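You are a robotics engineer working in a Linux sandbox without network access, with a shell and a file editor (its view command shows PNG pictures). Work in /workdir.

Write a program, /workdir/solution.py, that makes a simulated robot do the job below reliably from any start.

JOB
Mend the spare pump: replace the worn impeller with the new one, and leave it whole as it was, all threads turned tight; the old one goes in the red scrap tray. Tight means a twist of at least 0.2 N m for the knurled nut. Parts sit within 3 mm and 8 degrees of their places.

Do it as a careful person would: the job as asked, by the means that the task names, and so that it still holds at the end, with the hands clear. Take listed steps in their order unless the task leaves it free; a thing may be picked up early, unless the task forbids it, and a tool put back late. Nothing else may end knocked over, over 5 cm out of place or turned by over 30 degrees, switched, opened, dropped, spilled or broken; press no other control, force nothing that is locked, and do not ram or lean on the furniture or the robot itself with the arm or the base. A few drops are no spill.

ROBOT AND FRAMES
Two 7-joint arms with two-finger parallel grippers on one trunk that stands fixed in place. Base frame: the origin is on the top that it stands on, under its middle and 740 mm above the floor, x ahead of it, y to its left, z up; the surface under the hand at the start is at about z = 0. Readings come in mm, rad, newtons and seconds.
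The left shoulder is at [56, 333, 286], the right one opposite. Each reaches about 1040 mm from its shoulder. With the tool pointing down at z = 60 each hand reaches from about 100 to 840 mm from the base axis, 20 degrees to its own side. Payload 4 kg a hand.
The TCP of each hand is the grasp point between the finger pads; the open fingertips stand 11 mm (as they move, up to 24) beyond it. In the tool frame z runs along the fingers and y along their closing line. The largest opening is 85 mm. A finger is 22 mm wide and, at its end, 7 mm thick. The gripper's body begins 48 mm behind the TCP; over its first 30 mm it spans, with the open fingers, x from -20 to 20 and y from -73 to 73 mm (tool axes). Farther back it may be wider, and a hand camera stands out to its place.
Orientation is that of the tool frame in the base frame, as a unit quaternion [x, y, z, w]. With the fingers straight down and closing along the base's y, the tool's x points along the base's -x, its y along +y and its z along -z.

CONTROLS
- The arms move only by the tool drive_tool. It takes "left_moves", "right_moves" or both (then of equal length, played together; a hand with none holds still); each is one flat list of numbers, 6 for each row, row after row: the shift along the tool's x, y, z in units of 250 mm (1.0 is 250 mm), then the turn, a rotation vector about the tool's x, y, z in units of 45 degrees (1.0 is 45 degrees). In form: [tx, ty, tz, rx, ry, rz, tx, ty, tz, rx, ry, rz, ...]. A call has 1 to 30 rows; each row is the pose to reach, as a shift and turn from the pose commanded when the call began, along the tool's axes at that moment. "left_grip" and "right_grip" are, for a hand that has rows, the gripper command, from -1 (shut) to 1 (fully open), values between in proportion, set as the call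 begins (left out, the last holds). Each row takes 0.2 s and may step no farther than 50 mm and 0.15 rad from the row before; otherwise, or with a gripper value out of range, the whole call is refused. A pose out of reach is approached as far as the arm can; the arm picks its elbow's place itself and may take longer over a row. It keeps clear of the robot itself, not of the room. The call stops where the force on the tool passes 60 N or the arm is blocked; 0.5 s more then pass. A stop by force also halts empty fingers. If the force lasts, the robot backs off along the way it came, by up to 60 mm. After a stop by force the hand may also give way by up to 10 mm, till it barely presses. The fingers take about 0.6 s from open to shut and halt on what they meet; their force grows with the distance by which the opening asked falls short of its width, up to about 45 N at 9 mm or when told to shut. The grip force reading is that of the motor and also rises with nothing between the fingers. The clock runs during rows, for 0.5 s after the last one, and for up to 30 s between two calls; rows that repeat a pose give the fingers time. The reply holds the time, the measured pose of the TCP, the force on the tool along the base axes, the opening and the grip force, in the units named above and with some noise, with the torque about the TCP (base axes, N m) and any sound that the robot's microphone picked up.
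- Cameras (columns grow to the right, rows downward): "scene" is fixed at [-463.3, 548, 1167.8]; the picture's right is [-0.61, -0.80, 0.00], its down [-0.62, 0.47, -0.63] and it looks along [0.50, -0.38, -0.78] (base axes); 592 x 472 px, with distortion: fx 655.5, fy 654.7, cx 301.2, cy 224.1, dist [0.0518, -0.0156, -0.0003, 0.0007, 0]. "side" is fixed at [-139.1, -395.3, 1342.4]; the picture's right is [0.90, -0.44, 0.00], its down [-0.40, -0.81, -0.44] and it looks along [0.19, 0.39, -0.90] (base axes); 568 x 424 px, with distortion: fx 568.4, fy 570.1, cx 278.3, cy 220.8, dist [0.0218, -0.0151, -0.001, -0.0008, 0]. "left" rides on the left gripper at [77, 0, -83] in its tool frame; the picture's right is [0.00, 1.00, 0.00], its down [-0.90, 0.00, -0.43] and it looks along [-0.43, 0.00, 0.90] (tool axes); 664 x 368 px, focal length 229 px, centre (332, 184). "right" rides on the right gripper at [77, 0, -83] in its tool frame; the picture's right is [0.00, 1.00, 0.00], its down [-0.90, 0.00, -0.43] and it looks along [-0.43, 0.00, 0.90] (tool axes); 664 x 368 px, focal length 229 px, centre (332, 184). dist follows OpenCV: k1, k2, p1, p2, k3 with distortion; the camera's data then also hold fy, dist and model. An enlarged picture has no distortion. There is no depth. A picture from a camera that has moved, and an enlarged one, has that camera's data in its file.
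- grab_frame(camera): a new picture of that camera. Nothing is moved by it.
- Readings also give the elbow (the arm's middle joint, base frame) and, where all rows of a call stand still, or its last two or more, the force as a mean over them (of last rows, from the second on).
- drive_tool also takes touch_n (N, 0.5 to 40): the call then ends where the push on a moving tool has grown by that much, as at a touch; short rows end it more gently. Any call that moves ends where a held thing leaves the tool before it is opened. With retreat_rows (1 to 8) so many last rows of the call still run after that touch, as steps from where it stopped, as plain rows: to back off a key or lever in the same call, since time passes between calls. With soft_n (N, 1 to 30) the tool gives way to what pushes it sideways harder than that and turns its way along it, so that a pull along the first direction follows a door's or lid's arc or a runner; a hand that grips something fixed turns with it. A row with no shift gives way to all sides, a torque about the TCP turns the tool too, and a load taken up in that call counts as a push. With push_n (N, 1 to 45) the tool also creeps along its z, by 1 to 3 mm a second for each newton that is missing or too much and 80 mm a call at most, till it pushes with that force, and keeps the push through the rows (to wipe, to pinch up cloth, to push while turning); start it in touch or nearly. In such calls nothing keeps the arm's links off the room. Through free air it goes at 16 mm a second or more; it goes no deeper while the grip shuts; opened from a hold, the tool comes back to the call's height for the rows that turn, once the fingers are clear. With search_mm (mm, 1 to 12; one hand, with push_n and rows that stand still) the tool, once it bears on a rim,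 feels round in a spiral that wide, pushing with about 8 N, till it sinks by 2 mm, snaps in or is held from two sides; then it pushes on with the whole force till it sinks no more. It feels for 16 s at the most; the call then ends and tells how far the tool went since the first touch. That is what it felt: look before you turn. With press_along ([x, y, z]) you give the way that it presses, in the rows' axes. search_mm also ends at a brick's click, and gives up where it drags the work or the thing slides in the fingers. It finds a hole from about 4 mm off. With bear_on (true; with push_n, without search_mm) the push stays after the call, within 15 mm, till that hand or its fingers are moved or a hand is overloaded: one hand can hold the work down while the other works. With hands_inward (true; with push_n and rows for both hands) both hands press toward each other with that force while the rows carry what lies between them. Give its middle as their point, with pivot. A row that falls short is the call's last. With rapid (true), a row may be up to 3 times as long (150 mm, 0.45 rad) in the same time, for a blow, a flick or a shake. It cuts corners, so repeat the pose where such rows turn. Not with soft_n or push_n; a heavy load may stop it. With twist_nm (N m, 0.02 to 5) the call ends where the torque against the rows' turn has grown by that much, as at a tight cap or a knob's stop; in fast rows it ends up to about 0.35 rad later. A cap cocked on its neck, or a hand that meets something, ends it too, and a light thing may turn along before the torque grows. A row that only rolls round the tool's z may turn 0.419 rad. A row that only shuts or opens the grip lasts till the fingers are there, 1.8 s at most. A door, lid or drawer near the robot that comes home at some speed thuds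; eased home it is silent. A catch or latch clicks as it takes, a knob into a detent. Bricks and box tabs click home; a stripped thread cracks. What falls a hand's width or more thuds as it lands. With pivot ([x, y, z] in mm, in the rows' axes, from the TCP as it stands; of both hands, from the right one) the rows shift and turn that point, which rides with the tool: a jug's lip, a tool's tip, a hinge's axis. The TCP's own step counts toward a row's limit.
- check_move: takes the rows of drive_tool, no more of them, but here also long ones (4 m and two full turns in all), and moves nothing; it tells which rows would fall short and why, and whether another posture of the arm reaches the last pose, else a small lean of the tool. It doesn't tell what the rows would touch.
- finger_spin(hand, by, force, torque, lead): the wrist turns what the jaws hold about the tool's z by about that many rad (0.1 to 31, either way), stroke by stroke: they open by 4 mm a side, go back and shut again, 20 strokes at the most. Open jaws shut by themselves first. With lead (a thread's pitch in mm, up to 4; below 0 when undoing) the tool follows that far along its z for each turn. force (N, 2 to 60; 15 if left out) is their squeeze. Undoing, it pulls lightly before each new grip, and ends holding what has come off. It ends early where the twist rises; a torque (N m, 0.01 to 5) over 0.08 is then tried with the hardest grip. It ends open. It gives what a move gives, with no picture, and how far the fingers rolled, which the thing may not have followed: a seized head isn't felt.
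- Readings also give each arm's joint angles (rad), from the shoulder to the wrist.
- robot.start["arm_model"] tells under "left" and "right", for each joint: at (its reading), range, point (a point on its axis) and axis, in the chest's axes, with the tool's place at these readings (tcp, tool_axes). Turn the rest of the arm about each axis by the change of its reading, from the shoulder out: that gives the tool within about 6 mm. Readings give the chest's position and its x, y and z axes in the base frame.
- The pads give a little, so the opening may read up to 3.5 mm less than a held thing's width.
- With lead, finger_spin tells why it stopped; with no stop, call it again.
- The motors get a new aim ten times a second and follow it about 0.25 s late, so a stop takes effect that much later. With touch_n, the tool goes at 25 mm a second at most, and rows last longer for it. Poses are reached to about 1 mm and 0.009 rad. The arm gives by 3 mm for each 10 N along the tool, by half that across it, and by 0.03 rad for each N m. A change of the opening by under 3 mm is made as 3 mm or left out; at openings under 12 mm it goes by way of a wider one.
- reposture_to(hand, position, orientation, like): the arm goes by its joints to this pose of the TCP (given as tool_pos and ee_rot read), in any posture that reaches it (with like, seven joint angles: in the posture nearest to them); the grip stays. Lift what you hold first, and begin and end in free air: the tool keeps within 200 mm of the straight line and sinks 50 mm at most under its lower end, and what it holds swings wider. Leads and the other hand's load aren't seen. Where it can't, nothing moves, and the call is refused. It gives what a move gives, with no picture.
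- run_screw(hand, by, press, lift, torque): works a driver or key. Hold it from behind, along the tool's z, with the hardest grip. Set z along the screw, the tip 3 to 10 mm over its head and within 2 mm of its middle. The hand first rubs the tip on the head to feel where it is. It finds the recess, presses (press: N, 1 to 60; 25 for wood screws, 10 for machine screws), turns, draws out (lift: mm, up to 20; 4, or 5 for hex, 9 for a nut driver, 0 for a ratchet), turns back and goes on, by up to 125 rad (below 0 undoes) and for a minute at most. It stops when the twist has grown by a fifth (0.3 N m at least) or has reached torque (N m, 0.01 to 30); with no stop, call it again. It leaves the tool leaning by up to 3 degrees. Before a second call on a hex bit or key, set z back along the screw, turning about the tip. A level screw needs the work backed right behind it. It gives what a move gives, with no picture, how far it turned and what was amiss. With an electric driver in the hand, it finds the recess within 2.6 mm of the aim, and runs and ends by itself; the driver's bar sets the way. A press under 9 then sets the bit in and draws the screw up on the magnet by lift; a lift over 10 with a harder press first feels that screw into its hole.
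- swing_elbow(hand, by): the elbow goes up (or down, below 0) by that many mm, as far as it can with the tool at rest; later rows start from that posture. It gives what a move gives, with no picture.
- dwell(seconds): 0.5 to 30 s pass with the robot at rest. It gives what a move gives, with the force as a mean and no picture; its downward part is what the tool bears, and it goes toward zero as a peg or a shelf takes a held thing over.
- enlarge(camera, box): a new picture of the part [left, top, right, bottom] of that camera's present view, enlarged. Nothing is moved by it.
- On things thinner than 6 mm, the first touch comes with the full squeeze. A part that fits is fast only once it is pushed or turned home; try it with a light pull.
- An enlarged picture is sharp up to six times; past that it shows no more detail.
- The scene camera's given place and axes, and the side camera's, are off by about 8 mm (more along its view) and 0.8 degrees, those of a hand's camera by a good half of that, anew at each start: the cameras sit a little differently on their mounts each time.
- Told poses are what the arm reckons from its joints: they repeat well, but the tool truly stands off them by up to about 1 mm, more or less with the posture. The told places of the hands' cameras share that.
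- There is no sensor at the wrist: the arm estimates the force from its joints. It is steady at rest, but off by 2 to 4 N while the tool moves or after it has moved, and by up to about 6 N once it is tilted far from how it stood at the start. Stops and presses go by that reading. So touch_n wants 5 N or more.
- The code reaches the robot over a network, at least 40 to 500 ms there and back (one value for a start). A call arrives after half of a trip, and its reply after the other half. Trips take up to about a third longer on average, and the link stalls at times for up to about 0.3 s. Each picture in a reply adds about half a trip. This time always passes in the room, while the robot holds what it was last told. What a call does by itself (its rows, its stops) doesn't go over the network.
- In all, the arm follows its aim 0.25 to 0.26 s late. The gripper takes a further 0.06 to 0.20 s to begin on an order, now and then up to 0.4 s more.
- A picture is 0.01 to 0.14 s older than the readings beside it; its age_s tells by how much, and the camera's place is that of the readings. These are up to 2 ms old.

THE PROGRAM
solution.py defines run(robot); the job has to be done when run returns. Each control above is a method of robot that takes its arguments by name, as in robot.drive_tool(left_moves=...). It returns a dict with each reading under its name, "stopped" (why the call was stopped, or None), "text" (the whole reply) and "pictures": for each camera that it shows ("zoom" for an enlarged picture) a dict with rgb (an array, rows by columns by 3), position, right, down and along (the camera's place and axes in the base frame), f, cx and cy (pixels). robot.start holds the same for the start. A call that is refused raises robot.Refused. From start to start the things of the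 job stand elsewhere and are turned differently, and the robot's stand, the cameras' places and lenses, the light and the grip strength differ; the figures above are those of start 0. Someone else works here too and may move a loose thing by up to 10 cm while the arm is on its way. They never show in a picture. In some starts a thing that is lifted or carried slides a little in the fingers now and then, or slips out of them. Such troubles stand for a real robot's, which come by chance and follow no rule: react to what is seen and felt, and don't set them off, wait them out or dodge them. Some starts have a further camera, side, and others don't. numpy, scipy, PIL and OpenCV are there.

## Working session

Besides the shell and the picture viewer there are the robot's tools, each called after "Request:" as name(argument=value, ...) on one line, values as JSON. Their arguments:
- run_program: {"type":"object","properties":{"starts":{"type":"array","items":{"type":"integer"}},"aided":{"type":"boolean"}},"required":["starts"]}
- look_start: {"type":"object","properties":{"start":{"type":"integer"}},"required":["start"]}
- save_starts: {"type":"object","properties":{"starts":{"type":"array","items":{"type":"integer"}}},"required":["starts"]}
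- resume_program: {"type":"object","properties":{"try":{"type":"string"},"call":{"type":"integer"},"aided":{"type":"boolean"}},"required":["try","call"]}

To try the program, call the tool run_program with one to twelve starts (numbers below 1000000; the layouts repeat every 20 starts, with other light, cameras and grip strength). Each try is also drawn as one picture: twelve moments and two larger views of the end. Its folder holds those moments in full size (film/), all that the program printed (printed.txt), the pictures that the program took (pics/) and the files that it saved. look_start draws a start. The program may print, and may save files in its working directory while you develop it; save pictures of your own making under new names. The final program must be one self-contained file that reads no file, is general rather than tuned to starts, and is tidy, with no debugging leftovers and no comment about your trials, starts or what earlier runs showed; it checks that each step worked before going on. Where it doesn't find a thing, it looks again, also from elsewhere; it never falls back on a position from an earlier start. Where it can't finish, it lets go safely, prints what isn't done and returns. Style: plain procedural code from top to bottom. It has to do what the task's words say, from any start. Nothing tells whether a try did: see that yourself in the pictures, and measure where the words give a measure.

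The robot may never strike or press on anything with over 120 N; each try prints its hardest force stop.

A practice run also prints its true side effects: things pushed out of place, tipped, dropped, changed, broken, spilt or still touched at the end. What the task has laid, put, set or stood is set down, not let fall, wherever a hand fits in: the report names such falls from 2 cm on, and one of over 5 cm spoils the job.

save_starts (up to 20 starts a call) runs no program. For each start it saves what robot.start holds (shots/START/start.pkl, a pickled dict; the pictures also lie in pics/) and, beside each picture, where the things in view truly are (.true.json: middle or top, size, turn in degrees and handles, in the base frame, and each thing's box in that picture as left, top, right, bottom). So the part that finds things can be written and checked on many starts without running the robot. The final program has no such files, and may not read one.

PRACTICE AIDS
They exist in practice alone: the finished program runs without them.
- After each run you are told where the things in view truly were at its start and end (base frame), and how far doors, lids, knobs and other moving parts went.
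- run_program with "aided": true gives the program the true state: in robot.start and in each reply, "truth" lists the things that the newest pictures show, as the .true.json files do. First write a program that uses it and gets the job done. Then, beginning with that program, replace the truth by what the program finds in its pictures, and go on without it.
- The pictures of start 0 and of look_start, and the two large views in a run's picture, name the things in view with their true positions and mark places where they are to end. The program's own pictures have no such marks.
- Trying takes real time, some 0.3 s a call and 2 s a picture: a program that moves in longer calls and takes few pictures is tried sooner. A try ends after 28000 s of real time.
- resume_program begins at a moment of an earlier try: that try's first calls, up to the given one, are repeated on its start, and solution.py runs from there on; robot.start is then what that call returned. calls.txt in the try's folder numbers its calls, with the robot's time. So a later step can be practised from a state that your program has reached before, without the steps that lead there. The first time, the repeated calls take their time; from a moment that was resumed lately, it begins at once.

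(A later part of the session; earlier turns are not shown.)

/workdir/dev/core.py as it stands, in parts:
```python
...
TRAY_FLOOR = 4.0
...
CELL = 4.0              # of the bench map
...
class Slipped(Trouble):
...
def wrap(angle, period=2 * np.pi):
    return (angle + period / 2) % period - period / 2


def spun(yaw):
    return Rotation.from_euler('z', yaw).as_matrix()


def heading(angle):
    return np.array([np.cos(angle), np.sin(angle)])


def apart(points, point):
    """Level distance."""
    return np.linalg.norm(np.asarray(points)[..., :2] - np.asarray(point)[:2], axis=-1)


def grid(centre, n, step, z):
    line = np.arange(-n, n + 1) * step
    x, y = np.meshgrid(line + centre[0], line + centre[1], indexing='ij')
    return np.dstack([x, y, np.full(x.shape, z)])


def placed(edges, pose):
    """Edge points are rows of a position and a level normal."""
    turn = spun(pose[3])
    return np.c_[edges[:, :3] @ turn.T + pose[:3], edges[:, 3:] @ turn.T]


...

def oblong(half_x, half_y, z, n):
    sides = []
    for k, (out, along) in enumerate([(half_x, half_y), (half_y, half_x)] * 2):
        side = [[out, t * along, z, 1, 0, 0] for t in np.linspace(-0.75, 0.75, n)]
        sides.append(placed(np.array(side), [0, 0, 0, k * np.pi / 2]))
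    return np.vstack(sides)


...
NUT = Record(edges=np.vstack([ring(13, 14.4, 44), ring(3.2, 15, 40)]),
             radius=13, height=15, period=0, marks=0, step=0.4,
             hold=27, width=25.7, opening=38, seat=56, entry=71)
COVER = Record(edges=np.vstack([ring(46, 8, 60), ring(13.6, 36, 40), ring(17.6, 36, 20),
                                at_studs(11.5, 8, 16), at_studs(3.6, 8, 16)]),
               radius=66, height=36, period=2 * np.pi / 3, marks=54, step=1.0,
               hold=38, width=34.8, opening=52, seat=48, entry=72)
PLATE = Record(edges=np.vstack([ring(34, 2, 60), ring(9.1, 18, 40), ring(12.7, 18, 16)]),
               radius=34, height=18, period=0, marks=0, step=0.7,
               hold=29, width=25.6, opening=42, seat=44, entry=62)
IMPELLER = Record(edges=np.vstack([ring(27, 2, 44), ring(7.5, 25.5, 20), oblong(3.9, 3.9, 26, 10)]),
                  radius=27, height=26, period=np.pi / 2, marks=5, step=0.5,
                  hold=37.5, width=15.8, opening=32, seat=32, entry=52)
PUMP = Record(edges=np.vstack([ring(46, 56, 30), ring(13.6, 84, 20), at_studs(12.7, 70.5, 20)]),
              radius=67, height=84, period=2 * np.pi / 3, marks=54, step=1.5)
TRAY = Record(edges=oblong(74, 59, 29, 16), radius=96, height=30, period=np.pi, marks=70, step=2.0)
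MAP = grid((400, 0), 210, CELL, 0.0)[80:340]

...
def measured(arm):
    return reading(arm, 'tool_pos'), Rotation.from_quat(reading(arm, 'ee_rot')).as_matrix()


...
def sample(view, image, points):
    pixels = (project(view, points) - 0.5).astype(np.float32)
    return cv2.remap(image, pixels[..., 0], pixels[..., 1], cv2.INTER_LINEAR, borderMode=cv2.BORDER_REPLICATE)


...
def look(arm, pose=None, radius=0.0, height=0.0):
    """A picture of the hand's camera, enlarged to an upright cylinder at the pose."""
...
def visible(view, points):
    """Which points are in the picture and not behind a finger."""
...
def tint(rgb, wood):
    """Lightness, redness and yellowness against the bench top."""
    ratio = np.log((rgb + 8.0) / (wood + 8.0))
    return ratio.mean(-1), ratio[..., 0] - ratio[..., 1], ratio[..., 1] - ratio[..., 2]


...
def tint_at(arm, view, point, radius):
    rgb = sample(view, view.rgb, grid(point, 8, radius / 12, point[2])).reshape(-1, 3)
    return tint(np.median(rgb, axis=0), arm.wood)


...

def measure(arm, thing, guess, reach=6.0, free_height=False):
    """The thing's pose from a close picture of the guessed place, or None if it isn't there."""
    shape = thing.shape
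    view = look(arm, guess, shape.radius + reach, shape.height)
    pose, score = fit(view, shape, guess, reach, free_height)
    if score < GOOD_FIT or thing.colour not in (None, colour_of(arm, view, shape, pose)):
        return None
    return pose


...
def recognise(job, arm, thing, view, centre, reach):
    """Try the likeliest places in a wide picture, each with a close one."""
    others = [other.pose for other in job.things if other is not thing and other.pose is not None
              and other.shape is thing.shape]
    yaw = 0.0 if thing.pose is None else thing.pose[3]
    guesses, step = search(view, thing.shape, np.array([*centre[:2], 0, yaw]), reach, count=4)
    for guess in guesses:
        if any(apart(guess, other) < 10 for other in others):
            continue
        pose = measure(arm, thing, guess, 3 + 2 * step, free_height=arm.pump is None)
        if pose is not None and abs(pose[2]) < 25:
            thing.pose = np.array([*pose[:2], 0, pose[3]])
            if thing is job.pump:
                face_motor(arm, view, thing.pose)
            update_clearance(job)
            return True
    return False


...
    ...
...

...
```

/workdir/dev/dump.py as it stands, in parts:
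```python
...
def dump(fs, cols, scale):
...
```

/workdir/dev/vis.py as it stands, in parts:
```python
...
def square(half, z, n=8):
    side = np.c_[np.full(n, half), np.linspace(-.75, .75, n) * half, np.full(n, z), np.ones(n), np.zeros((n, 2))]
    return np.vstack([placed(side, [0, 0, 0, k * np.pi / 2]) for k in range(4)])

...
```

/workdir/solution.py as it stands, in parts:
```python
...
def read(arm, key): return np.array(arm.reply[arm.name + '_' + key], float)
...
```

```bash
        stations = [(thing.pose[:2].copy(), turn) for turn in (0.0, 2.0, -2.0)] + stations
    for p, turn in stations:
        arm = min(job.arms, key=lambda a: abs(apart(p, a.foot) - 400) + 150 * a.parked)
        try:
            view = overview(job, arm, p, easy_yaw(arm, p) + turn)
        except job.robot.Refused:
            continue
        if recognise(job, arm, thing, look(arm, [*p, 0, 0], 170), p, 150) or recognise(job, arm, thing, view, p, 350):
            return
    raise Trouble(f'the {thing.name} is nowhere to be seen')


def free_place(job, part, grips):
    """A place on the bench for the part, in reach of all these grips and just seen to be bare."""
    shape, looked = part.shape, None
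    usable = (apart(MAP, job.pump.pose) < 420) & (robot_room(job, MAP) > 110) & (MAP[..., 0] > 150)
    for arm, lean in grips:
        usable &= reaches(arm, MAP, shape.hold - 15, lean) & (apart(MAP, arm.foot) < 650)
    for _ in range(8):
        gap = room(job, MAP, but=part) - max(shape.radius, 30)
        cost = (apart(MAP, job.pump.pose) + 5 * np.maximum(140 - job.clearance, 0) + 8 * np.maximum(45 - gap, 0)
                + sum(np.maximum(330 - apart(MAP, arm.foot), 0) for arm, _ in grips))
        cost[~usable | (gap < 20) | (job.clearance < shape.radius + 40)] = np.inf
        if np.isinf(cost.min()):
            break
        place = MAP[np.unravel_index(cost.argmin(), cost.shape)]
        if looked is not None and apart(place, looked) < 70:
            return np.array([*place, 0])
        overview(job, grips[0][0], place)
        looked = place
    raise Trouble(f'there is no free place for the {part.name}')


# ---------------------------------------------------------------- finding the work

def survey(job):
    for arm in job.arms:
        set_fingers(arm, 85)
        go(arm, [360, arm.side * np.clip(arm.side * arm.p[1], 150, 450), 400])
        park(job, arm)
    wanted = [job.pump, job.tray, job.new]
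    for arm, station in zip(job.arms, STATIONS):
        view = overview(job, arm, station, np.pi)
        for thing in wanted:
            if thing.pose is None:
                recognise(job, arm, thing, view, station, 350)
    for thing in wanted:
        if thing.pose is None:
            find(job, thing)


def calibrate(job, arm):
    """Find how the hand's camera sits, and the pump by this arm's reckoning, from the three nuts
    as seen at several turns and heights of the hand."""
    prior = np.array([4, 4, 8, 0.008, 0.008, 0.008]) / 0.15
    state, sights = np.r_[np.zeros(6), job.pump.pose], []

    def misfit(trial):
        gaps = [on_level(mounted(view, trial[:6]), pixel, NUT.seat + NUT.height)[:2] - stud_pose(trial[6:], k)[:2]
                for view, k, pixel in sights]
        return np.r_[np.ravel(gaps), trial[:6] / prior, trial[8]]

    overview(job, arm, job.pump.pose)
    for z, turns in ((210, (0, 2.1, -2.1)), (125, (-2.4, -0.8, 0.8, 2.4))):
        for turn in turns if reaches(arm, job.pump.pose, z) else ():
            try:
                hop(arm, [*state[6:8], z], easy_yaw(arm, job.pump.pose) + turn)
            except job.robot.Refused:
                continue
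            view = look(arm, np.array([*state[6:8], NUT.seat, 0]), 72 if sights else 95, NUT.height)
            for k in range(3):
                pose, score = fit(view, NUT, stud_pose(state[6:], k), 25 if len(sights) < 6 else 10)
                if score > GOOD_FIT:
                    sights.append((view, k, project(view, pose[:3] + [0, 0, NUT.height])))
            state = least_squares(misfit, state, loss='soft_l1', f_scale=0.3).x
            arm.mount = state[:6]
    if len(sights) >= 7 and np.median(np.abs(misfit(state))) < 0.4:
        arm.pump = state[6:]
    else:
        arm.mount = np.zeros(6)


def locate_work(job):
    survey(job)
    for arm in job.arms[::-1]:
        calibrate(job, arm)
    ready = [arm for arm in job.arms if arm.pump is not None]
    if not ready:
        raise Trouble('the pump could not be measured')
    job.pump.pose = ready[0].pump.copy()
    for part in job.nuts + [job.cover, job.plate, job.worn]:
        part.pose = home(job.pump.pose, part)


def home(pump, part):
    """The part's pose in the pump."""
    if part.shape is NUT:
        return stud_pose(pump, part.stud)
    return np.array([*pump[:2], part.shape.seat, pump[3]])


# ---------------------------------------------------------------- handling parts

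def grips_at(job, shape, pose, upright=False):
    """The (arm, lean) pairs that can hold a part at this pose, the handiest first."""
    arms = sorted(job.arms, key=lambda arm: abs(apart(pose, arm.foot) - 400) + 300 * arm.parked)
    return [(arm, lean) for lean in LEANS[:1 if upright else None] for arm in arms
            if reaches(arm, pose, pose[2] + shape.hold, lean) and (arm.pump is not None or not upright)]


def grip_point(shape, pose, yaw, lean):
    """Where the TCP goes, so that the ends of the pads take the part."""
    lift = shape.hold - 19 + 11 * abs(np.sin(lean))
    return pose[:3] + [0, 0, lift] - 19 * tool_axes(yaw, lean)[:, 2]


def hover(job, arm, part, pose, lean=0.0, yaws=None):
    """Go to carrying height over a pose, turned so that fingers and camera have room below."""
    def crowding(yaw):
        across = np.outer([-1, 1], [*heading(yaw + np.pi / 2), 0])
        fingers = pose[:3] + np.vstack([across * (part.shape.opening / 2 + out) for out in (8, 30)])
        camera = pose[:3] - [*(85 * heading(yaw)), 0]
        cost = np.maximum(70 - min(clearance(job, camera), robot_room(job, camera)), 0)
        cost += np.maximum(40 - np.minimum(clearance(job, fingers), robot_room(job, fingers)), 0).sum()
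        if pose[2] < TRAY_FLOOR:
            cost += np.maximum(20 - room(job, fingers, but=part), 0).sum()
        return cost + 8 * abs(wrap(yaw - easy))

    easy = easy_yaw(arm, pose)
    if yaws is None:
        yaws = [easy] if lean else easy + np.arange(-6, 7) * 0.45
    for yaw in sorted((yaw for yaw in yaws if abs(wrap(yaw - easy)) < 2.9), key=crowding):
        p = grip_point(part.shape, pose, yaw, lean)
        try:
            travel(job, arm, [*p[:2], CARRY_Z], yaw, lean)
        except job.robot.Refused:
            continue
        if can_move(arm, p - arm.p):
            return True
    return False


def grip(job, arm, part, lean):
    """Look at the part, go down and shut the fingers on it. False if it was not where it should be."""
    shape = part.shape
    if not hover(job, arm, part, part.pose, lean):
        raise Trouble(f'the {arm.name} hand has no way to the {part.name}')
    set_fingers(arm, shape.opening)
    pose = measure(arm, part, part.pose, 14)
    if pose is None:
        if not recognise(job, arm, part, look(arm), part.pose, 130):
            find(job, part)
        return False
    part.pose = pose
    settle(arm, [*grip_point(shape, pose, arm.yaw, lean)[:2], CARRY_Z], within=1.5)
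    arrived = go(arm, grip_point(shape, pose, arm.yaw, lean), touch_n=10)
    pose = measure(arm, part, pose) if arrived else None
    if pose is not None:
        part.pose = pose
        settle(arm, grip_point(shape, pose, arm.yaw, lean), within=0.6)
        set_fingers(arm, 0)
        if holds(arm, part):
            arm.load = part
            note_offset(arm, pose)
            return True
        set_fingers(arm, shape.opening)
    go_to_height(arm, CARRY_Z)
    return False


def note_offset(arm, pose):
    yaw = measured_yaw(arm)
    arm.offset = np.array([*((pose[:3] - measured(arm)[0]) @ spun(yaw)), pose[3] - yaw])


def load_pose(arm):
    yaw = measured_yaw(arm)
    return np.array([*(measured(arm)[0] + spun(yaw) @ arm.offset[:3]), arm.offset[3] + yaw])


def look_at_load(arm):
    """Measure how the part sits in the fingers now."""
    part, guess = arm.load, load_pose(arm)
    view = look(arm, guess, part.shape.radius + 8, part.shape.height)
    pose, score = fit(view, part.shape, guess, 8, free_height=True)
    if score > GOOD_FIT:
        note_offset(arm, pose)
    return score > GOOD_FIT


def tcp_for(arm, pose, z):
    """Where the TCP goes to bring the held part over the pose, with its underside at z."""
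    return np.array([*pose[:2], z]) - spun(arm.yaw) @ arm.offset[:3]


def lower(arm, pose, near):
    """Bring the held part down till it touches, slowly from the height near on. Gives its height."""
    if go(arm, tcp_for(arm, pose, near), touch_n=10):
        go(arm, tcp_for(arm, pose, pose[2] - 5), step=2.0, touch_n=6)
    return load_pose(arm)[2]


def let_go(arm):
    part = arm.load
    part.pose = load_pose(arm)
    set_fingers(arm, part.shape.opening)
    go_to_height(arm, CARRY_Z)


def set_down(job, arm, place):
    """Stand the held part on the bench or in the tray."""
    part = arm.load
    if not hover(job, arm, part, place, arm.lean):
        raise Trouble(f'the {arm.name} hand has no way to put the {part.name} down')
    look_at_load(arm)
    if abs(lower(arm, place, place[2] + 10) - place[2]) > 4.5:
        go_to_height(arm, CARRY_Z)
        return False
    let_go(arm)
    part.pose[2] = place[2]
    return True


def put_aside(job, arm, place, grips):
    """Stand the held part at the place, or at another free one if something is in the way."""
    part = arm.load
    for _ in range(4):
        if set_down(job, arm, place):
            return
        job.bare[apart(MAP, place) < part.shape.radius] = False
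        update_clearance(job)
        place = free_place(job, part, grips)
    raise Trouble(f'the {part.name} could not be put down')


def recover(job, part):
    """After a slip, see where the part has come to lie."""
    for arm in job.arms:
        if not arm.parked:
            set_fingers(arm, part.shape.opening)
    find(job, part)


def pick_up(job, part, goal, upright):
    """Grip the part with a hand that also reaches the goal, handing it over by way of the bench
    if need be. Gives that arm."""
    for _ in range(8):
        here, there = grips_at(job, part.shape, part.pose), grips_at(job, part.shape, goal, upright)
        if not here or not there:
            raise Trouble(f'the {part.name} or its place is out of reach')
        both = [pair for pair in here if any(pair[0] is arm and pair[1] == lean for arm, lean in there)]
        arm, lean = (both or here)[0]
        place = None if both else free_place(job, part, [here[0], there[0]])
        if grip(job, arm, part, lean):
            if both:
                return arm
            put_aside(job, arm, place, [here[0], there[0]])
    raise Trouble(f'the {part.name} could not be picked up')


def in_pump(part):
    return part.pose[2] > part.shape.seat - 10


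def take_off(job, part):
    """Take a part off the pump and stand it on the bench."""
    for _ in range(5):
        if not in_pump(part):
            return
        grips = grips_at(job, part.shape, part.pose, upright=True)[:1]
        if not grips:
            raise Trouble(f'the {part.name} is out of reach')
        arm = grips[0][0]
        place = free_place(job, part, grips)
        try:
            if grip(job, arm, part, 0.0):
                if part.shape is NUT:
                    unscrew(arm, part)
                put_aside(job, arm, place, grips)
        except Slipped:
            recover(job, part)
    raise Trouble(f'the {part.name} could not be taken off')


def scrap(job, part):
    """Lay a part in the tray."""
    tray = job.tray
    for _ in range(5):
        try:
            arm = pick_up(job, part, tray.pose + [0, 0, TRAY_FLOOR, 0], upright=False)
            hover(job, arm, part, tray.pose + [0, 0, TRAY_FLOOR, 0], arm.lean)
            pose = measure(arm, tray, tray.pose, 120)
            if pose is not None:
                tray.pose = pose
                if set_down(job, arm, pose + [0, 0, TRAY_FLOOR, 0]):
                    if measure(arm, part, part.pose) is not None:
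                        return
            if arm.load:
                grips = [(arm, arm.lean)]
                put_aside(job, arm, free_place(job, part, grips), grips)
            find(job, tray)
        except Slipped:
            recover(job, part)
    raise Trouble(f'the {part.name} could not be laid in the tray')


def insert(job, arm, part):
    """Lower the held part into its place in the pump. False if it doesn't go home."""
    shape, goal = part.shape, home(arm.pump, part)
    goal[2] += THREAD * (shape is NUT)
    yaws = None
    if shape.period:
        yaws = goal[3] - arm.offset[3] + np.arange(0, 2 * np.pi - 0.1, shape.period)
    if not hover(job, arm, part, goal, yaws=yaws):
        return False
    for _ in range(3):
        look_at_load(arm)
        go(arm, tcp_for(arm, goal, shape.entry + 6), touch_n=10)
        look_at_load(arm)
        turn = wrap(goal[3] - load_pose(arm)[3], shape.period) if shape.period else 0.0
        go(arm, arm.p, arm.yaw + turn)
        settle(arm, tcp_for(arm, goal, shape.entry))
        if lower(arm, goal, shape.entry - 1) > goal[2] + 2.5:
            drive(arm, np.zeros(3), np.zeros(3), 3, push_n=10, search_mm=4)
        if load_pose(arm)[2] < goal[2] + 2.5:
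            return True
        go_to_height(arm, CARRY_Z)
    return False


def put_in(job, part):
    """Fetch a part from the bench and put it in its place in the pump; gives the arm that did it."""
    for _ in range(6):
        try:
            arm = pick_up(job, part, home(job.pump.pose, part), upright=True)
            came_from = part.pose.copy()
            if not insert(job, arm, part):
                put_aside(job, arm, came_from, [(arm, 0.0)])
                continue
            let_go(arm)
            goal = home(arm.pump, part)
            pose = measure(arm, part, part.pose, free_height=True)
            if pose is not None and apart(pose, goal) < 2.5:
                return arm
        except Slipped:
            recover(job, part)
    raise Trouble(f'the {part.name} could not be put in')


# ---------------------------------------------------------------- the nuts

def stroke_ends(arm):
    """The yaws between which the hand can turn here."""
    return [arm.yaw + next((sign * turn for turn in (2.5, 2.0, 1.5, 1.0, 0.5) if can_move(arm, (0, 0, 0), sign * turn)), 0)
            for sign in (-1, 1)]


def regrip(arm, nut, yaw, z):
    """Open, turn back and take the nut again, its underside being at z."""
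    set_fingers(arm, NUT.opening)
    roll(arm, yaw)
    settle(arm, np.array([*nut.pose[:2], z + NUT.hold]), within=0.8)
    set_fingers(arm, 0)
    if not holds(arm, nut):
        raise Slipped('the nut is not on its stud')


def unscrew(arm, nut):
    """Turn the gripped nut stroke by stroke till it follows a light pull."""
    low, high = stroke_ends(arm)
    middle, turned = arm.yaw, 0.0
    while turned < 80 and high - low > 0.9:
        rise = (high - arm.yaw) / (2 * np.pi) * PITCH
        turned += max(roll(arm, high, rise), 0.5)
        if turned > 25:
            before, z = arm.p[2], measured(arm)[0][2]
            go_to_height(arm, before + 4, step=2.0)
            if measured(arm)[0][2] - z > 2.8:
                arm.load = nut
                note_offset(arm, np.array([*measured(arm)[0] - [0, 0, NUT.hold], 0]))
                go_to_height(arm, CARRY_Z)
                roll(arm, middle)
                return
            go_to_height(arm, before)
        regrip(arm, nut, low, NUT.seat + min(turned / (2 * np.pi) * PITCH, THREAD))
    raise Trouble('a nut does not come off')


def screw_down(job, arm, nut):
    """Turn a nut that sits on its stud till it is down and tight."""
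    nut.pose = home(arm.pump, nut)
    go(arm, nut.pose[:3] + [0, 0, THREAD + NUT.hold], touch_n=10)
    low, high = stroke_ends(arm)
    middle, turned, twist = arm.yaw, 0.0, 0.0
    while turned < 80 and twist < TIGHT:
        regrip(arm, nut, high, NUT.seat + max(THREAD - turned / (2 * np.pi) * PITCH, 0))
        turned += max(-roll(arm, low, (low - high) / (2 * np.pi) * PITCH, twist_nm=0.45), 0.5)
        loaded = reading(arm, 'wrist_torque')[2]
        set_fingers(arm, NUT.opening)
        twist = loaded - reading(arm, 'wrist_torque')[2]
    go_to_height(arm, CARRY_Z)
    roll(arm, middle)
    pose = measure(arm, nut, nut.pose, free_height=True)
    if twist < TIGHT or pose is None or pose[2] > NUT.seat + 2.5:
        raise Trouble('a nut could not be turned tight')


# ---------------------------------------------------------------- the job

def make_job(robot):
    def thing(name, shape, colour=None, **more):
        return Record(name=name, shape=shape, colour=colour, pose=None, **more)

    job = Record(robot=robot, arms=[make_arm(robot, name) for name in ('left', 'right')],
                 pump=thing('pump', PUMP), tray=thing('scrap tray', TRAY, 'red'),
                 cover=thing('pump cover', COVER), plate=thing('wear plate', PLATE),
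                 worn=thing('worn impeller', IMPELLER, 'dull'), new=thing('new impeller', IMPELLER, 'brass'),
                 nuts=[thing('knurled nut', NUT, 'brass', stud=k) for k in range(3)],
                 bare=np.zeros(MAP.shape[:2], bool), clearance=np.zeros(MAP.shape[:2]))
    job.things = [job.tray, job.cover, job.plate, job.worn, job.new] + job.nuts
    return job


def mend(job, to_do):
    locate_work(job)
    for part in job.nuts + [job.cover, job.plate]:
        take_off(job, part)
    to_do.pop(0)
    scrap(job, job.worn)
    to_do.pop(0)
    put_in(job, job.new)
    to_do.pop(0)
    put_in(job, job.plate)
    put_in(job, job.cover)
    to_do.pop(0)
    for nut in job.nuts:
        screw_down(job, put_in(job, nut), nut)
    to_do.pop(0)


def clear_hands(job):
    """Set down whatever is still held and take the hands away."""
    for arm in job.arms:
        try:
            if arm.load:
                grips = [(arm, arm.lean)]
                put_aside(job, arm, free_place(job, arm.load, grips), grips)
            if not arm.parked:
                set_fingers(arm, max(reading(arm, 'grip_width'), 40))
                park(job, arm)
        except (Trouble, job.robot.Refused) as trouble:
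            print(f'The {arm.name} hand could not be cleared: {trouble}')


def run(robot):
    job = make_job(robot)
    to_do = ['open the pump', 'scrap the worn impeller', 'put in the new impeller',
             'put back the wear plate and the cover', 'tighten the nuts']
    try:
        mend(job, to_do)
    except (Trouble, robot.Refused) as trouble:
        print(f'Stopped: {trouble}')
    clear_hands(job)
    print('Not done: ' + '; '.join(to_do) if to_do else 'The pump is mended.')
EOF
cat > dev/t_find.py <<'EOF'
import sys, glob, time, pickle; sys.path.insert(0,'dev')
from core import *
np.set_printoptions(precision=1, suppress=True, linewidth=200)
for st in (10,1,2,7,9,11,17,3):
  for h,s in (('left',1),('right',-1)):
    r=pickle.load(open(f'runs/014_start{st}/survey_{h}.pkl','rb'))
    v=make_view(r['pictures']['zoom'],np.zeros(6),(np.array([330,s*220,380.]),tool_axes(np.pi)),85)
    T={t['name']:np.array(t['centre']) for t in r['truth'] if 'centre' in t}
    arm=Record(wood=wood_colour(v)); out=[]
    for name,sh in (('wear plate',PUMP),('scrap tray',TRAY),('new impeller',IMPELLER)):
        t=time.time(); G,step=search(v,sh,np.array([330,s*220,0,0.]),350,6)
        if name not in T: out.append('%s: -'%name[:4]); continue
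        d=[apart(g,T[name]) for g in G]; k=int(np.argmin(d))
        ins=np.abs(T[name][:2]-[330,s*220]).max()<350
        out.append('%s: %s rank %d err %.0f %s %.1fs'%(name[:4],'in ' if ins else 'out',k,d[k],colour_of(arm,v,sh,G[k]),time.time()-t))
    print(st,h,arm.wood,' | '.join(out))
EOF
python3 dev/t_find.py
```

```text
10 left [220. 183. 146.] wear: in  rank 0 err 7 dull 0.4s | scra: - | new : in  rank 0 err 9 brass 0.1s
10 right [167. 143. 110.] wear: in  rank 0 err 4 dull 0.4s | scra: in  rank 0 err 5 red 0.3s | new : out rank 4 err 182 dull 0.1s
1 left [151. 130.  99.] wear: in  rank 0 err 9 dull 0.4s | scra: - | new : in  rank 1 err 12 brass 0.1s
1 right [148. 121.  88.] wear: out rank 0 err 79 dull 0.4s | scra: in  rank 0 err 15 red 0.3s | new : in  rank 3 err 50 brass 0.1s
2 left [173. 144. 112.] wear: out rank 0 err 98 dull 0.4s | scra: - | new : in  rank 0 err 1 brass 0.1s
2 right [164. 135. 103.] wear: in  rank 0 err 5 dull 0.4s | scra: - | new : in  rank 0 err 7 brass 0.1s
7 left [185. 154. 123.] wear: in  rank 0 err 2 dull 0.4s | scra: in  rank 0 err 2 red 0.4s | new : in  rank 4 err 324 dull 0.1s
7 right [140. 109.  80.] wear: out rank 0 err 7 dull 0.4s | scra: - | new : out rank 2 err 349 dull 0.1s
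9 left [184. 160. 130.] wear: out rank 0 err 59 dull 0.4s | scra: - | new : in  rank 0 err 3 brass 0.1s
9 right [169. 145. 114.] wear: in  rank 0 err 3 dull 0.4s | scra: in  rank 3 err 9 red 0.4s | new : in  rank 0 err 7 brass 0.1s
11 left [168. 134.  99.] wear: in  rank 0 err 5 dull 0.4s | scra: - | new : in  rank 0 err 8 brass 0.1s
11 right [146. 123.  96.] wear: out rank 3 err 163 brass 0.4s | scra: in  rank 0 err 33 red 0.4s | new : out rank 2 err 402 brass 0.1s
17 left [188. 162. 128.] wear: in  rank 0 err 3 dull 0.4s | scra: - | new : in  rank 0 err 3 brass 0.1s
17 right [174. 160. 125.] wear: in  rank 0 err 5 dull 0.4s | scra: in  rank 0 err 2 red 0.4s | new : out rank 1 err 138 dull 0.1s
3 left [183. 150. 117.] wear: in  rank 0 err 8 dull 0.4s | scra: - | new : in  rank 0 err 15 brass 0.1s
3 right [162. 131.  97.] wear: in  rank 0 err 3 dull 0.4s | scra: in  rank 0 err 8 red 0.4s | new : out rank 1 err 85 dull 0.1s
```

```bash
cd /workdir && python3 - <<'EOF'
s=open('dev/core.py').read()
s=s.replace("""TRAY = Record(edges=oblong(74, 59, 29, 16), radius=96, height=30, period=np.pi, marks=70, step=2.0)
""","""TRAY = Record(half_size=np.array([75, 60]), radius=96)
""")
s=s.replace("""def oblong(half_x, half_y, z, n):
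    sides = []
    for k, (out, along) in enumerate([(half_x, half_y), (half_y, half_x)] * 2):
        side = [[out, t * along, z, 1, 0, 0] for t in np.linspace(-0.75, 0.75, n)]
        sides.append(placed(np.array(side), [0, 0, 0, k * np.pi / 2]))
    return np.vstack(sides)
""","""def square(half, z, n):
    side = np.array([[half, t * half, z, 1, 0, 0] for t in np.linspace(-0.75, 0.75, n)])
    return np.vstack([placed(side, [0, 0, 0, k * np.pi / 2]) for k in range(4)])
""").replace("oblong(3.9, 3.9, 26, 10)","square(3.9, 26, 10)")
s=s.replace("""def measure(arm, thing, guess""","""def see_tray(arm, view, centre, reach):
    \"\"\"The pose of the oblong that best covers what is red; dark things may hide a part of it.\"\"\"
    points = grid(centre, int((reach + TRAY.radius) / CELL), CELL, 18.0)
    light, red, yellow = tint(sample(view, view.rgb, points), arm.wood)
    votes = np.where((red > 0.2) & (red > yellow), 1.0, -1.0 * (light > -0.6)) * visible(view, points)
    best, pose = 0.4, None
    for yaw in np.arange(0, np.pi, 0.1):
        outside = (np.abs(grid((0, 0), 30, CELL, 0.0) @ spun(yaw))[..., :2] - TRAY.half_size).max(-1)
        scores = [cv2.filter2D(image, -1, mask / mask.sum(), borderType=cv2.BORDER_CONSTANT)
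                  for image, mask in ((votes, outside < 0), (votes.clip(0), (outside > 4) & (outside < 24)))]
        score = scores[0] - scores[1]
        if score.max() > best:
            best, pose = score.max(), np.array([*points[np.unravel_index(score.argmax(), score.shape)][:2], 0, yaw])
    return pose


def measure(arm, thing, guess""")
s=s.replace('''each with a close one."""
''','''each with a close one."""
    if thing is job.tray:
        pose = see_tray(arm, view, centre, reach)
        thing.pose = thing.pose if pose is None else pose
        return pose is not None
''')
s=s.replace("""            pose = measure(arm, tray, tray.pose, 120)
            if pose is not None:
                tray.pose = pose
                if set_down(job, arm, pose + [0, 0, TRAY_FLOOR, 0]):
                    if measure(arm, part, part.pose) is not None:
                        return
""","""            for _ in range(3):
                before = tray.pose
                if not recognise(job, arm, tray, look(arm), tray.pose, 120):
                    break
                if apart(before, tray.pose) < 12:
                    if set_down(job, arm, tray.pose + [0, 0, TRAY_FLOOR, 0]) and measure(arm, part, part.pose) is not None:
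                        return
                    break
                hover(job, arm, part, tray.pose + [0, 0, TRAY_FLOOR, 0], arm.lean)
""")
open('dev/core.py','w').write(s)
EOF
cat > dev/hooks.py <<'EOF'


# ======================= development hooks (not part of the final program)
import pickle as _pk, traceback as _tb, copy as _cp
np.set_printoptions(precision=1, suppress=True, linewidth=250, floatmode='fixed')
_D = Record(n=0, truth=[], fits=[], log=open('log.txt', 'w'), depth=0, clock=0, job=None)
def _log(*a):
    print('%4d %6.1f' % (_D.n, _D.clock), ' ' * _D.depth, *a, file=_D.log, flush=True)
def _fmt(p):
    return 'None' if p is None else '[%.1f %.1f %.1f %.1f]' % (*p[:3], np.degrees(wrap(p[3])) if len(p) > 3 else 0)
class _Proxy:
    def __init__(s, r): s._r = r; s.start = r.start; s.Refused = r.Refused
    def __getattr__(s, name):
        def call(**kw):
            _D.n += 1
            try: rep = getattr(s._r, name)(**kw)
            except s._r.Refused as e:
                _log('REFUSED', name, str(e)[:200], {k: v for k, v in kw.items() if k in ('hand', 'position')}); raise
            _D.clock = rep.get('clock', _D.clock)
            if rep.get('truth'): _D.truth = rep['truth']
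            if name == 'check_move':
                if 'every row is in reach' not in rep['text']: _log('check', rep['text'][:220])
            elif name not in ('enlarge', 'grab_frame'):
                h = kw.get('hand') or ('left' if 'left_moves' in kw else 'right')
                R = Rotation.from_quat(rep[h + '_ee_rot']).as_matrix(); j = rep[h + '_joint angles']
                opt = {k: (round(v, 2) if isinstance(v, float) else v) for k, v in kw.items() if not k.endswith('moves') and k not in ('hand', 'position', 'orientation', 'like')}
                mv = kw.get(h + '_moves')
                extra = {k[:60]: str(v)[:110] for k, v in rep.items() if not k.startswith(('left_', 'right_', 'chest', 'left joints', 'right joints', 'stopped in')) and k not in ('text', 'truth', 'pictures', 'clock', 'stopped')}
                _log('.', h[0], name[:5], (np.r_[np.array(mv[-6:-3]) * 250, mv[-1] * 45] if mv else ''), opt or '', '->', np.array(rep[h + '_tool_pos']), 'y%.1f' % np.degrees(np.arctan2(-R[0, 1], R[1, 1])), 'F', np.array(rep[h + '_ft_force']), 'T%.2f' % rep[h + '_wrist_torque'][2], 'w%.1f' % rep[h + '_grip_width'], 'j%.1f/%.1f' % (j[2], j[6]), (rep['stopped'] or '')[:110], extra or '')
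            return rep
        return call
_NAMES = {id(NUT): 'nut', id(COVER): 'cover', id(PLATE): 'plate', id(IMPELLER): 'impeller', id(PUMP): 'plate'}
def _true(shape, pose):
    best = None
    for t in _D.truth:
        if _NAMES[id(shape)] in t['name'] and 'centre' in t:
            c = np.array([*t['centre'][:2], t['foot_top_z'][0], np.radians(t['yaw'] + 90)])
            if shape is COVER: c[:2] += 10 * heading(c[3])
            if best is None or apart(c, pose) < apart(best[0], pose): best = (c, t.get('tilt'))
    return best
_fit = fit
def fit(view, shape, guess, reach, free_height=False):
    pose, score = _fit(view, shape, guess, reach, free_height)
    t = _true(shape, pose); e = ''
    if t:
        d = pose - t[0]; d[3] = wrap(d[3], shape.period) if shape.period else 0
        e = 'err %s tilt %s' % (_fmt(d), t[1])
    _log('fit', _NAMES[id(shape)], 'guess', _fmt(guess), '->', _fmt(pose), 'score %.2f' % score, 'z' * free_height, e)
    arm = min(_D.job.arms, key=lambda a: np.linalg.norm(measured(a)[0] - view.tool[0]))
    _D.fits.append(dict(n=_D.n, shape=[k for k in ('NUT', 'COVER', 'PLATE', 'IMPELLER', 'PUMP') if globals()[k] is shape][0], guess=guess.copy(), reach=reach, free=free_height, pose=pose.copy(), score=score, truth=t, tool=view.tool, opening=view.opening, mount=arm.mount.copy(), wood=arm.wood, held=arm.load is not None))
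    return pose, score
_colour_of = colour_of
def colour_of(arm, view, shape, pose):
    c = _colour_of(arm, view, shape, pose)
    _log('colour', c, '%.2f %.2f %.2f' % tint_at(arm, view, pose[:3] + [0, 0, shape.edges[0, 2]], shape.edges[0, 0]))
    return c
def _traced(name):
    f = globals()[name]
    def g(*a, **k):
        _log('>', name, *[x.name if hasattr(x, 'name') else _fmt(x) if isinstance(x, np.ndarray) and len(x) > 2 else x if isinstance(x, (float, int)) else '' for x in a])
        _D.depth += 1
        try: r = f(*a, **k)
        except Exception as e:
            _log('!', name, repr(e)[:150]); raise
        finally: _D.depth -= 1
        if r is not None: _log('<', name, r.name if hasattr(r, 'name') else _fmt(r) if isinstance(r, np.ndarray) else r)
        if name == 'calibrate': _log('mount', a[1].mount[:3], np.degrees(a[1].mount[3:]), 'pump', _fmt(a[1].pump))
        if name == 'look_at_load': _log('offset', _fmt(a[0].offset))
        if name in ('locate_work', 'take_off', 'scrap', 'put_in', 'screw_down'): _save(name)
        return r
    globals()[name] = g
def _save(tag):
    j = _D.job
    _pk.dump(_D.fits, open('fits.pkl', 'wb'))
    st = dict(n=_D.n, bare=j.bare, clearance=j.clearance, poses=[t.pose for t in [j.pump] + j.things],
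              arms=[{k: v for k, v in vars(a).items() if k not in ('robot', 'load')} for a in j.arms])
    _pk.dump(st, open('state_%04d_%s.pkl' % (_D.n, tag), 'wb'))
for _n in 'locate_work calibrate find recognise free_place grip look_at_load set_down recover pick_up take_off scrap insert put_in unscrew screw_down stroke_ends see_tray park lower'.split():
    if _n in globals(): _traced(_n)
_make_job = make_job
def make_job(robot):
    _D.job = _make_job(robot); return _D.job
_run = run
def run(robot):
    try: _run(_Proxy(robot))
    except Exception:
        _log(_tb.format_exc()); print(_tb.format_exc()[-600:])
    finally:
        if _D.job: _save('end')
        print('calls', _D.n, 'clock', _D.clock)
EOF
cat > dev/mk.sh <<'EOF'
#!/bin/sh
cd /workdir && cat dev/core.py dev/hooks.py $@ > solution.py && python3 -c "import ast;ast.parse(open('solution.py').read())"
EOF
chmod +x dev/mk.sh; dev/mk.sh
```

```text
(no output)
```

Request:
run_program(starts=[10], aided=true)

```text
start 10: the program ran to its end; ended at 1684 s after 1005 calls; force stops 0; side effects: none; picture: runs/015_start10/film.png
truly, at the start (base frame, mm): new impeller middle [199.0, 274.0, 13.0], turned 133.0 degrees; wear plate middle [210.0, 50.0, 53.0], turned -90.0 degrees; pump cover middle [200.0, 50.0, 66.0], turned -90.0 degrees; knurled nut middle [237.0, 3.0, 63.0], turned -90.0 degrees; knurled nut middle [237.0, 97.0, 63.0], turned -90.0 degrees; knurled nut middle [156.0, 50.0, 63.0], turned -90.0 degrees; worn impeller middle [210.0, 50.0, 45.0], turned -90.0 degrees; red scrap tray top [190.0, -220.0, 4.0], turned -90.0 degrees; parts box middle [560.0, 490.0, 58.0], turned -85.0 degrees; leaflet middle [499.0, 160.0, 133.0], turned -90.0 degrees; scrap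 tray middle [190.0, -220.0, 15.0], turned -90.0 degrees
truly, at the end (base frame, mm): new impeller middle [210.0, 50.0, 45.0], turned 90.0 degrees; wear plate middle [210.0, 50.0, 53.0], turned -33.0 degrees; pump cover middle [200.0, 50.0, 66.0], turned -90.0 degrees; knurled nut middle [237.0, 3.0, 63.0], turned -93.0 degrees; knurled nut middle [237.0, 97.0, 63.0], turned 4.0 degrees; knurled nut middle [156.0, 50.0, 63.0], turned -8.0 degrees; worn impeller middle [191.0, -227.0, 17.0], turned -105.0 degrees; red scrap tray top [190.0, -220.0, 4.0], turned -90.0 degrees
The pump is mended.
calls 1005 clock 1683.7
```

```bash
cd /workdir && grep -v " \. " runs/015_start10/log.txt | cut -c1-170 | awk 'NR<=75'
```

```text
   0    0.0  > locate_work 
   2    2.7   > park  left
   5   14.2   > park  right
   8   26.8   > recognise  left pump   350
   9   26.8    fit plate guess [215.7 54.3 0.0 0.0] -> [213.5 52.3 -4.8 -0.4] score 0.78 z err [3.5 2.3 -48.8 -0.4] tilt 0
   9   26.8    colour dull -0.59 -0.16 -0.27
   9   26.8   < recognise True
   9   26.8   > recognise  left scrap tray   350
   9   26.8    > see_tray left   350
   9   26.8    < see_tray [198.0 -196.0 0.0 0.0]
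   9   26.8   < recognise True
   9   26.8   > recognise  left new impeller   350
  10   26.8    fit impeller guess [206.3 278.3 0.0 -15.0] -> [204.9 277.8 -1.0 -47.4] score 0.86 z err [5.9 3.8 -1.0 -0.4] tilt 0
  10   26.8    colour brass -0.05 0.04 0.49
  10   26.8   < recognise True
  10   26.8   > park  left
  13   36.6   > calibrate  right
  17   42.6    fit nut guess [240.9 98.8 56.0 0.0] -> [234.9 94.7 56.0 -0.0] score 0.89  err [-2.1 -2.3 -0.0 0.0] tilt 0
  17   42.6    fit nut guess [159.5 52.7 56.0 0.0] -> [156.9 49.5 56.0 0.0] score 0.78  err [0.9 -0.5 -0.0 0.0] tilt 0
  17   42.6    fit nut guess [240.2 5.3 56.0 0.0] -> [235.1 4.7 56.0 -0.0] score 0.70  err [-1.9 1.7 -0.0 0.0] tilt 0
  19   49.8    fit nut guess [235.9 95.6 56.0 0.0] -> [237.6 95.1 56.0 -0.0] score 0.89  err [0.6 -1.9 -0.0 0.0] tilt 0
  19   49.8    fit nut guess [155.0 48.8 56.0 0.0] -> [156.9 48.4 56.0 -0.9] score 0.91  err [0.9 -1.6 0.0 0.0] tilt 0
  19   49.8    fit nut guess [236.1 2.1 56.0 0.0] -> [238.1 1.7 56.0 0.0] score 0.77  err [1.1 -1.3 -0.0 0.0] tilt 0
  21   63.0    fit nut guess [237.0 95.9 56.0 0.0] -> [236.4 96.2 56.0 0.0] score 0.87  err [-0.6 -0.8 -0.0 0.0] tilt 0
  21   63.0    fit nut guess [156.0 49.1 56.0 0.0] -> [155.3 49.5 56.0 -3.2] score 0.85  err [-0.7 -0.5 -0.0 0.0] tilt 0
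  21   63.0    fit nut guess [237.1 2.4 56.0 0.0] -> [236.5 2.8 56.0 1.5] score 0.89  err [-0.5 -0.2 0.0 0.0] tilt 0
  23   65.0    fit nut guess [236.7 96.1 56.0 0.0] -> [236.7 96.4 56.0 4.2] score 0.86  err [-0.3 -0.6 -0.0 0.0] tilt 0
  23   65.0    fit nut guess [155.8 49.2 56.0 0.0] -> [155.7 49.7 56.0 -1.3] score 0.91  err [-0.3 -0.3 -0.0 0.0] tilt 0
  23   65.0    fit nut guess [236.9 2.6 56.0 0.0] -> [236.8 3.1 56.0 -2.4] score 0.84  err [-0.2 0.1 0.0 0.0] tilt 0
  25   70.7    fit nut guess [236.7 96.1 56.0 0.0] -> [237.2 96.2 56.0 -0.9] score 0.92  err [0.2 -0.8 -0.0 0.0] tilt 0
  25   70.7    fit nut guess [155.8 49.2 56.0 0.0] -> [156.0 49.2 56.0 -3.8] score 0.89  err [0.0 -0.8 0.0 0.0] tilt 0
  25   70.7    fit nut guess [236.9 2.6 56.0 0.0] -> [237.2 2.5 56.0 0.9] score 0.80  err [0.2 -0.5 -0.0 0.0] tilt 0
  27   76.4    fit nut guess [236.8 96.1 56.0 0.0] -> [236.7 96.0 56.0 0.0] score 0.76  err [-0.3 -1.0 -0.0 0.0] tilt 0
  27   76.4    fit nut guess [155.9 49.2 56.0 0.0] -> [155.7 49.1 56.0 0.4] score 0.86  err [-0.3 -0.9 0.0 0.0] tilt 0
  27   76.4    fit nut guess [236.9 2.6 56.0 0.0] -> [236.8 2.4 56.0 -0.0] score 0.81  err [-0.2 -0.6 -0.0 0.0] tilt 0
  29   82.1    fit nut guess [236.8 96.1 56.0 0.0] -> [236.3 96.3 56.0 0.0] score 0.86  err [-0.7 -0.7 -0.0 0.0] tilt 0
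  29   82.1    fit nut guess [155.9 49.2 56.0 0.0] -> [155.7 49.5 56.0 -1.4] score 0.91  err [-0.3 -0.5 -0.0 0.0] tilt 0
  29   82.1    fit nut guess [237.0 2.6 56.0 0.0] -> [237.0 3.1 56.0 0.0] score 0.69  err [-0.0 0.1 -0.0 0.0] tilt 0
  29   82.1   mount [ 0.3 -0.8 -9.0] [-0.3  0.2  0.1] pump [209.8 49.3 0.0 0.1]
  29   82.1   > calibrate  left
  29   82.1    > park  right
  36  102.0    fit nut guess [240.9 98.8 56.0 0.0] -> [242.0 92.0 56.0 -0.0] score 0.84  err [5.0 -5.0 -0.0 0.0] tilt 0
  36  102.0    fit nut guess [159.5 52.7 56.0 0.0] -> [161.3 45.7 56.0 3.5] score 0.80  err [5.3 -4.3 -0.0 0.0] tilt 0
  36  102.0    fit nut guess [240.2 5.3 56.0 0.0] -> [241.6 -1.0 56.0 -1.8] score 0.86  err [4.6 -4.0 0.0 0.0] tilt 0
  38  109.2    fit nut guess [241.8 92.2 56.0 0.0] -> [236.8 102.4 56.0 -3.9] score 0.91  err [-0.2 5.4 0.0 0.0] tilt 0
  38  109.2    fit nut guess [160.6 45.7 56.0 0.0] -> [155.3 55.8 56.0 -6.0] score 0.91  err [-0.7 5.8 0.0 0.0] tilt 0
  38  109.2    fit nut guess [241.5 -1.4 56.0 0.0] -> [236.4 8.7 56.0 0.0] score 0.84  err [-0.6 5.7 -0.0 0.0] tilt 0
  40  122.4    fit nut guess [236.3 95.8 56.0 0.0] -> [236.3 96.0 56.0 -1.8] score 0.87  err [-0.7 -1.0 0.0 0.0] tilt 0
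  40  122.4    fit nut guess [155.1 49.3 56.0 0.0] -> [155.2 49.5 56.0 -0.6] score 0.91  err [-0.8 -0.5 0.0 0.0] tilt 0
  40  122.4    fit nut guess [236.0 2.2 56.0 0.0] -> [236.4 2.3 56.0 -0.0] score 0.85  err [-0.6 -0.7 -0.0 0.0] tilt 0
  42  124.5    fit nut guess [236.5 95.8 56.0 0.0] -> [236.3 95.8 56.0 -0.3] score 0.82  err [-0.7 -1.2 0.0 0.0] tilt 0
  42  124.5    fit nut guess [155.2 49.5 56.0 0.0] -> [155.2 49.6 56.0 -5.0] score 0.90  err [-0.8 -0.4 0.0 0.0] tilt 0
  42  124.5    fit nut guess [235.9 2.2 56.0 0.0] -> [235.8 2.3 56.0 -0.0] score 0.66  err [-1.2 -0.7 -0.0 0.0] tilt 0
  44  130.2    fit nut guess [236.5 95.7 56.0 0.0] -> [236.9 95.7 56.0 1.5] score 0.88  err [-0.1 -1.3 0.0 0.0] tilt 0
  44  130.2    fit nut guess [155.2 49.5 56.0 0.0] -> [155.8 49.8 56.0 1.8] score 0.92  err [-0.2 -0.2 0.0 0.0] tilt 0
  44  130.2    fit nut guess [235.9 2.2 56.0 0.0] -> [236.4 2.4 56.0 1.2] score 0.88  err [-0.6 -0.6 0.0 0.0] tilt 0
  46  136.0    fit nut guess [236.7 95.7 56.0 0.0] -> [236.9 95.7 56.0 -0.0] score 0.91  err [-0.1 -1.3 -0.0 0.0] tilt 0
  46  136.0    fit nut guess [155.2 49.8 56.0 0.0] -> [155.5 49.9 56.0 -0.7] score 0.87  err [-0.5 -0.1 0.0 0.0] tilt 0
  46  136.0    fit nut guess [235.8 2.2 56.0 0.0] -> [235.9 2.4 56.0 -0.1] score 0.87  err [-1.1 -0.6 0.0 0.0] tilt 0
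  48  141.7    fit nut guess [236.8 95.7 56.0 0.0] -> [236.9 95.9 56.0 0.3] score 0.88  err [-0.1 -1.1 0.0 0.0] tilt 0
  48  141.7    fit nut guess [155.3 49.9 56.0 0.0] -> [155.2 50.1 56.0 -2.3] score 0.84  err [-0.8 0.1 0.0 0.0] tilt 0
  48  141.7    fit nut guess [235.7 2.2 56.0 0.0] -> [235.7 2.2 56.0 0.0] score 0.82  err [-1.3 -0.8 -0.0 0.0] tilt 0
  48  141.7   mount [3.4 4.8 1.5] [-0.2 -0.1  0.6] pump [209.3 49.3 0.0 -0.8]
  48  141.7  > take_off  knurled nut
  48  141.7   > free_place  knurled nut 
  53  155.4   < free_place [368.0 -220.0 0.0 0.0]
  53  155.4   > grip  left knurled nut 0.0
  58  164.3    fit nut guess [236.9 95.7 56.0 0.0] -> [236.1 96.3 56.0 6.5] score 0.89  err [-0.9 -0.7 0.0 0.0] tilt 0
  58  164.3    colour brass 0.26 -0.08 0.38
  61  168.2    fit nut guess [236.1 96.3 56.0 6.5] -> [236.5 95.9 56.0 6.6] score 0.85  err [-0.5 -1.1 0.0 0.0] tilt 0
  61  168.2    colour brass -0.06 0.06 0.53
  63  170.6   < grip True
  63  170.6   > unscrew left knurled nut
  63  170.6    > stroke_ends left
  65  170.6    < stroke_ends [np.float64(-0.2825032865646797), np.float64(4.71749671343532)]
```

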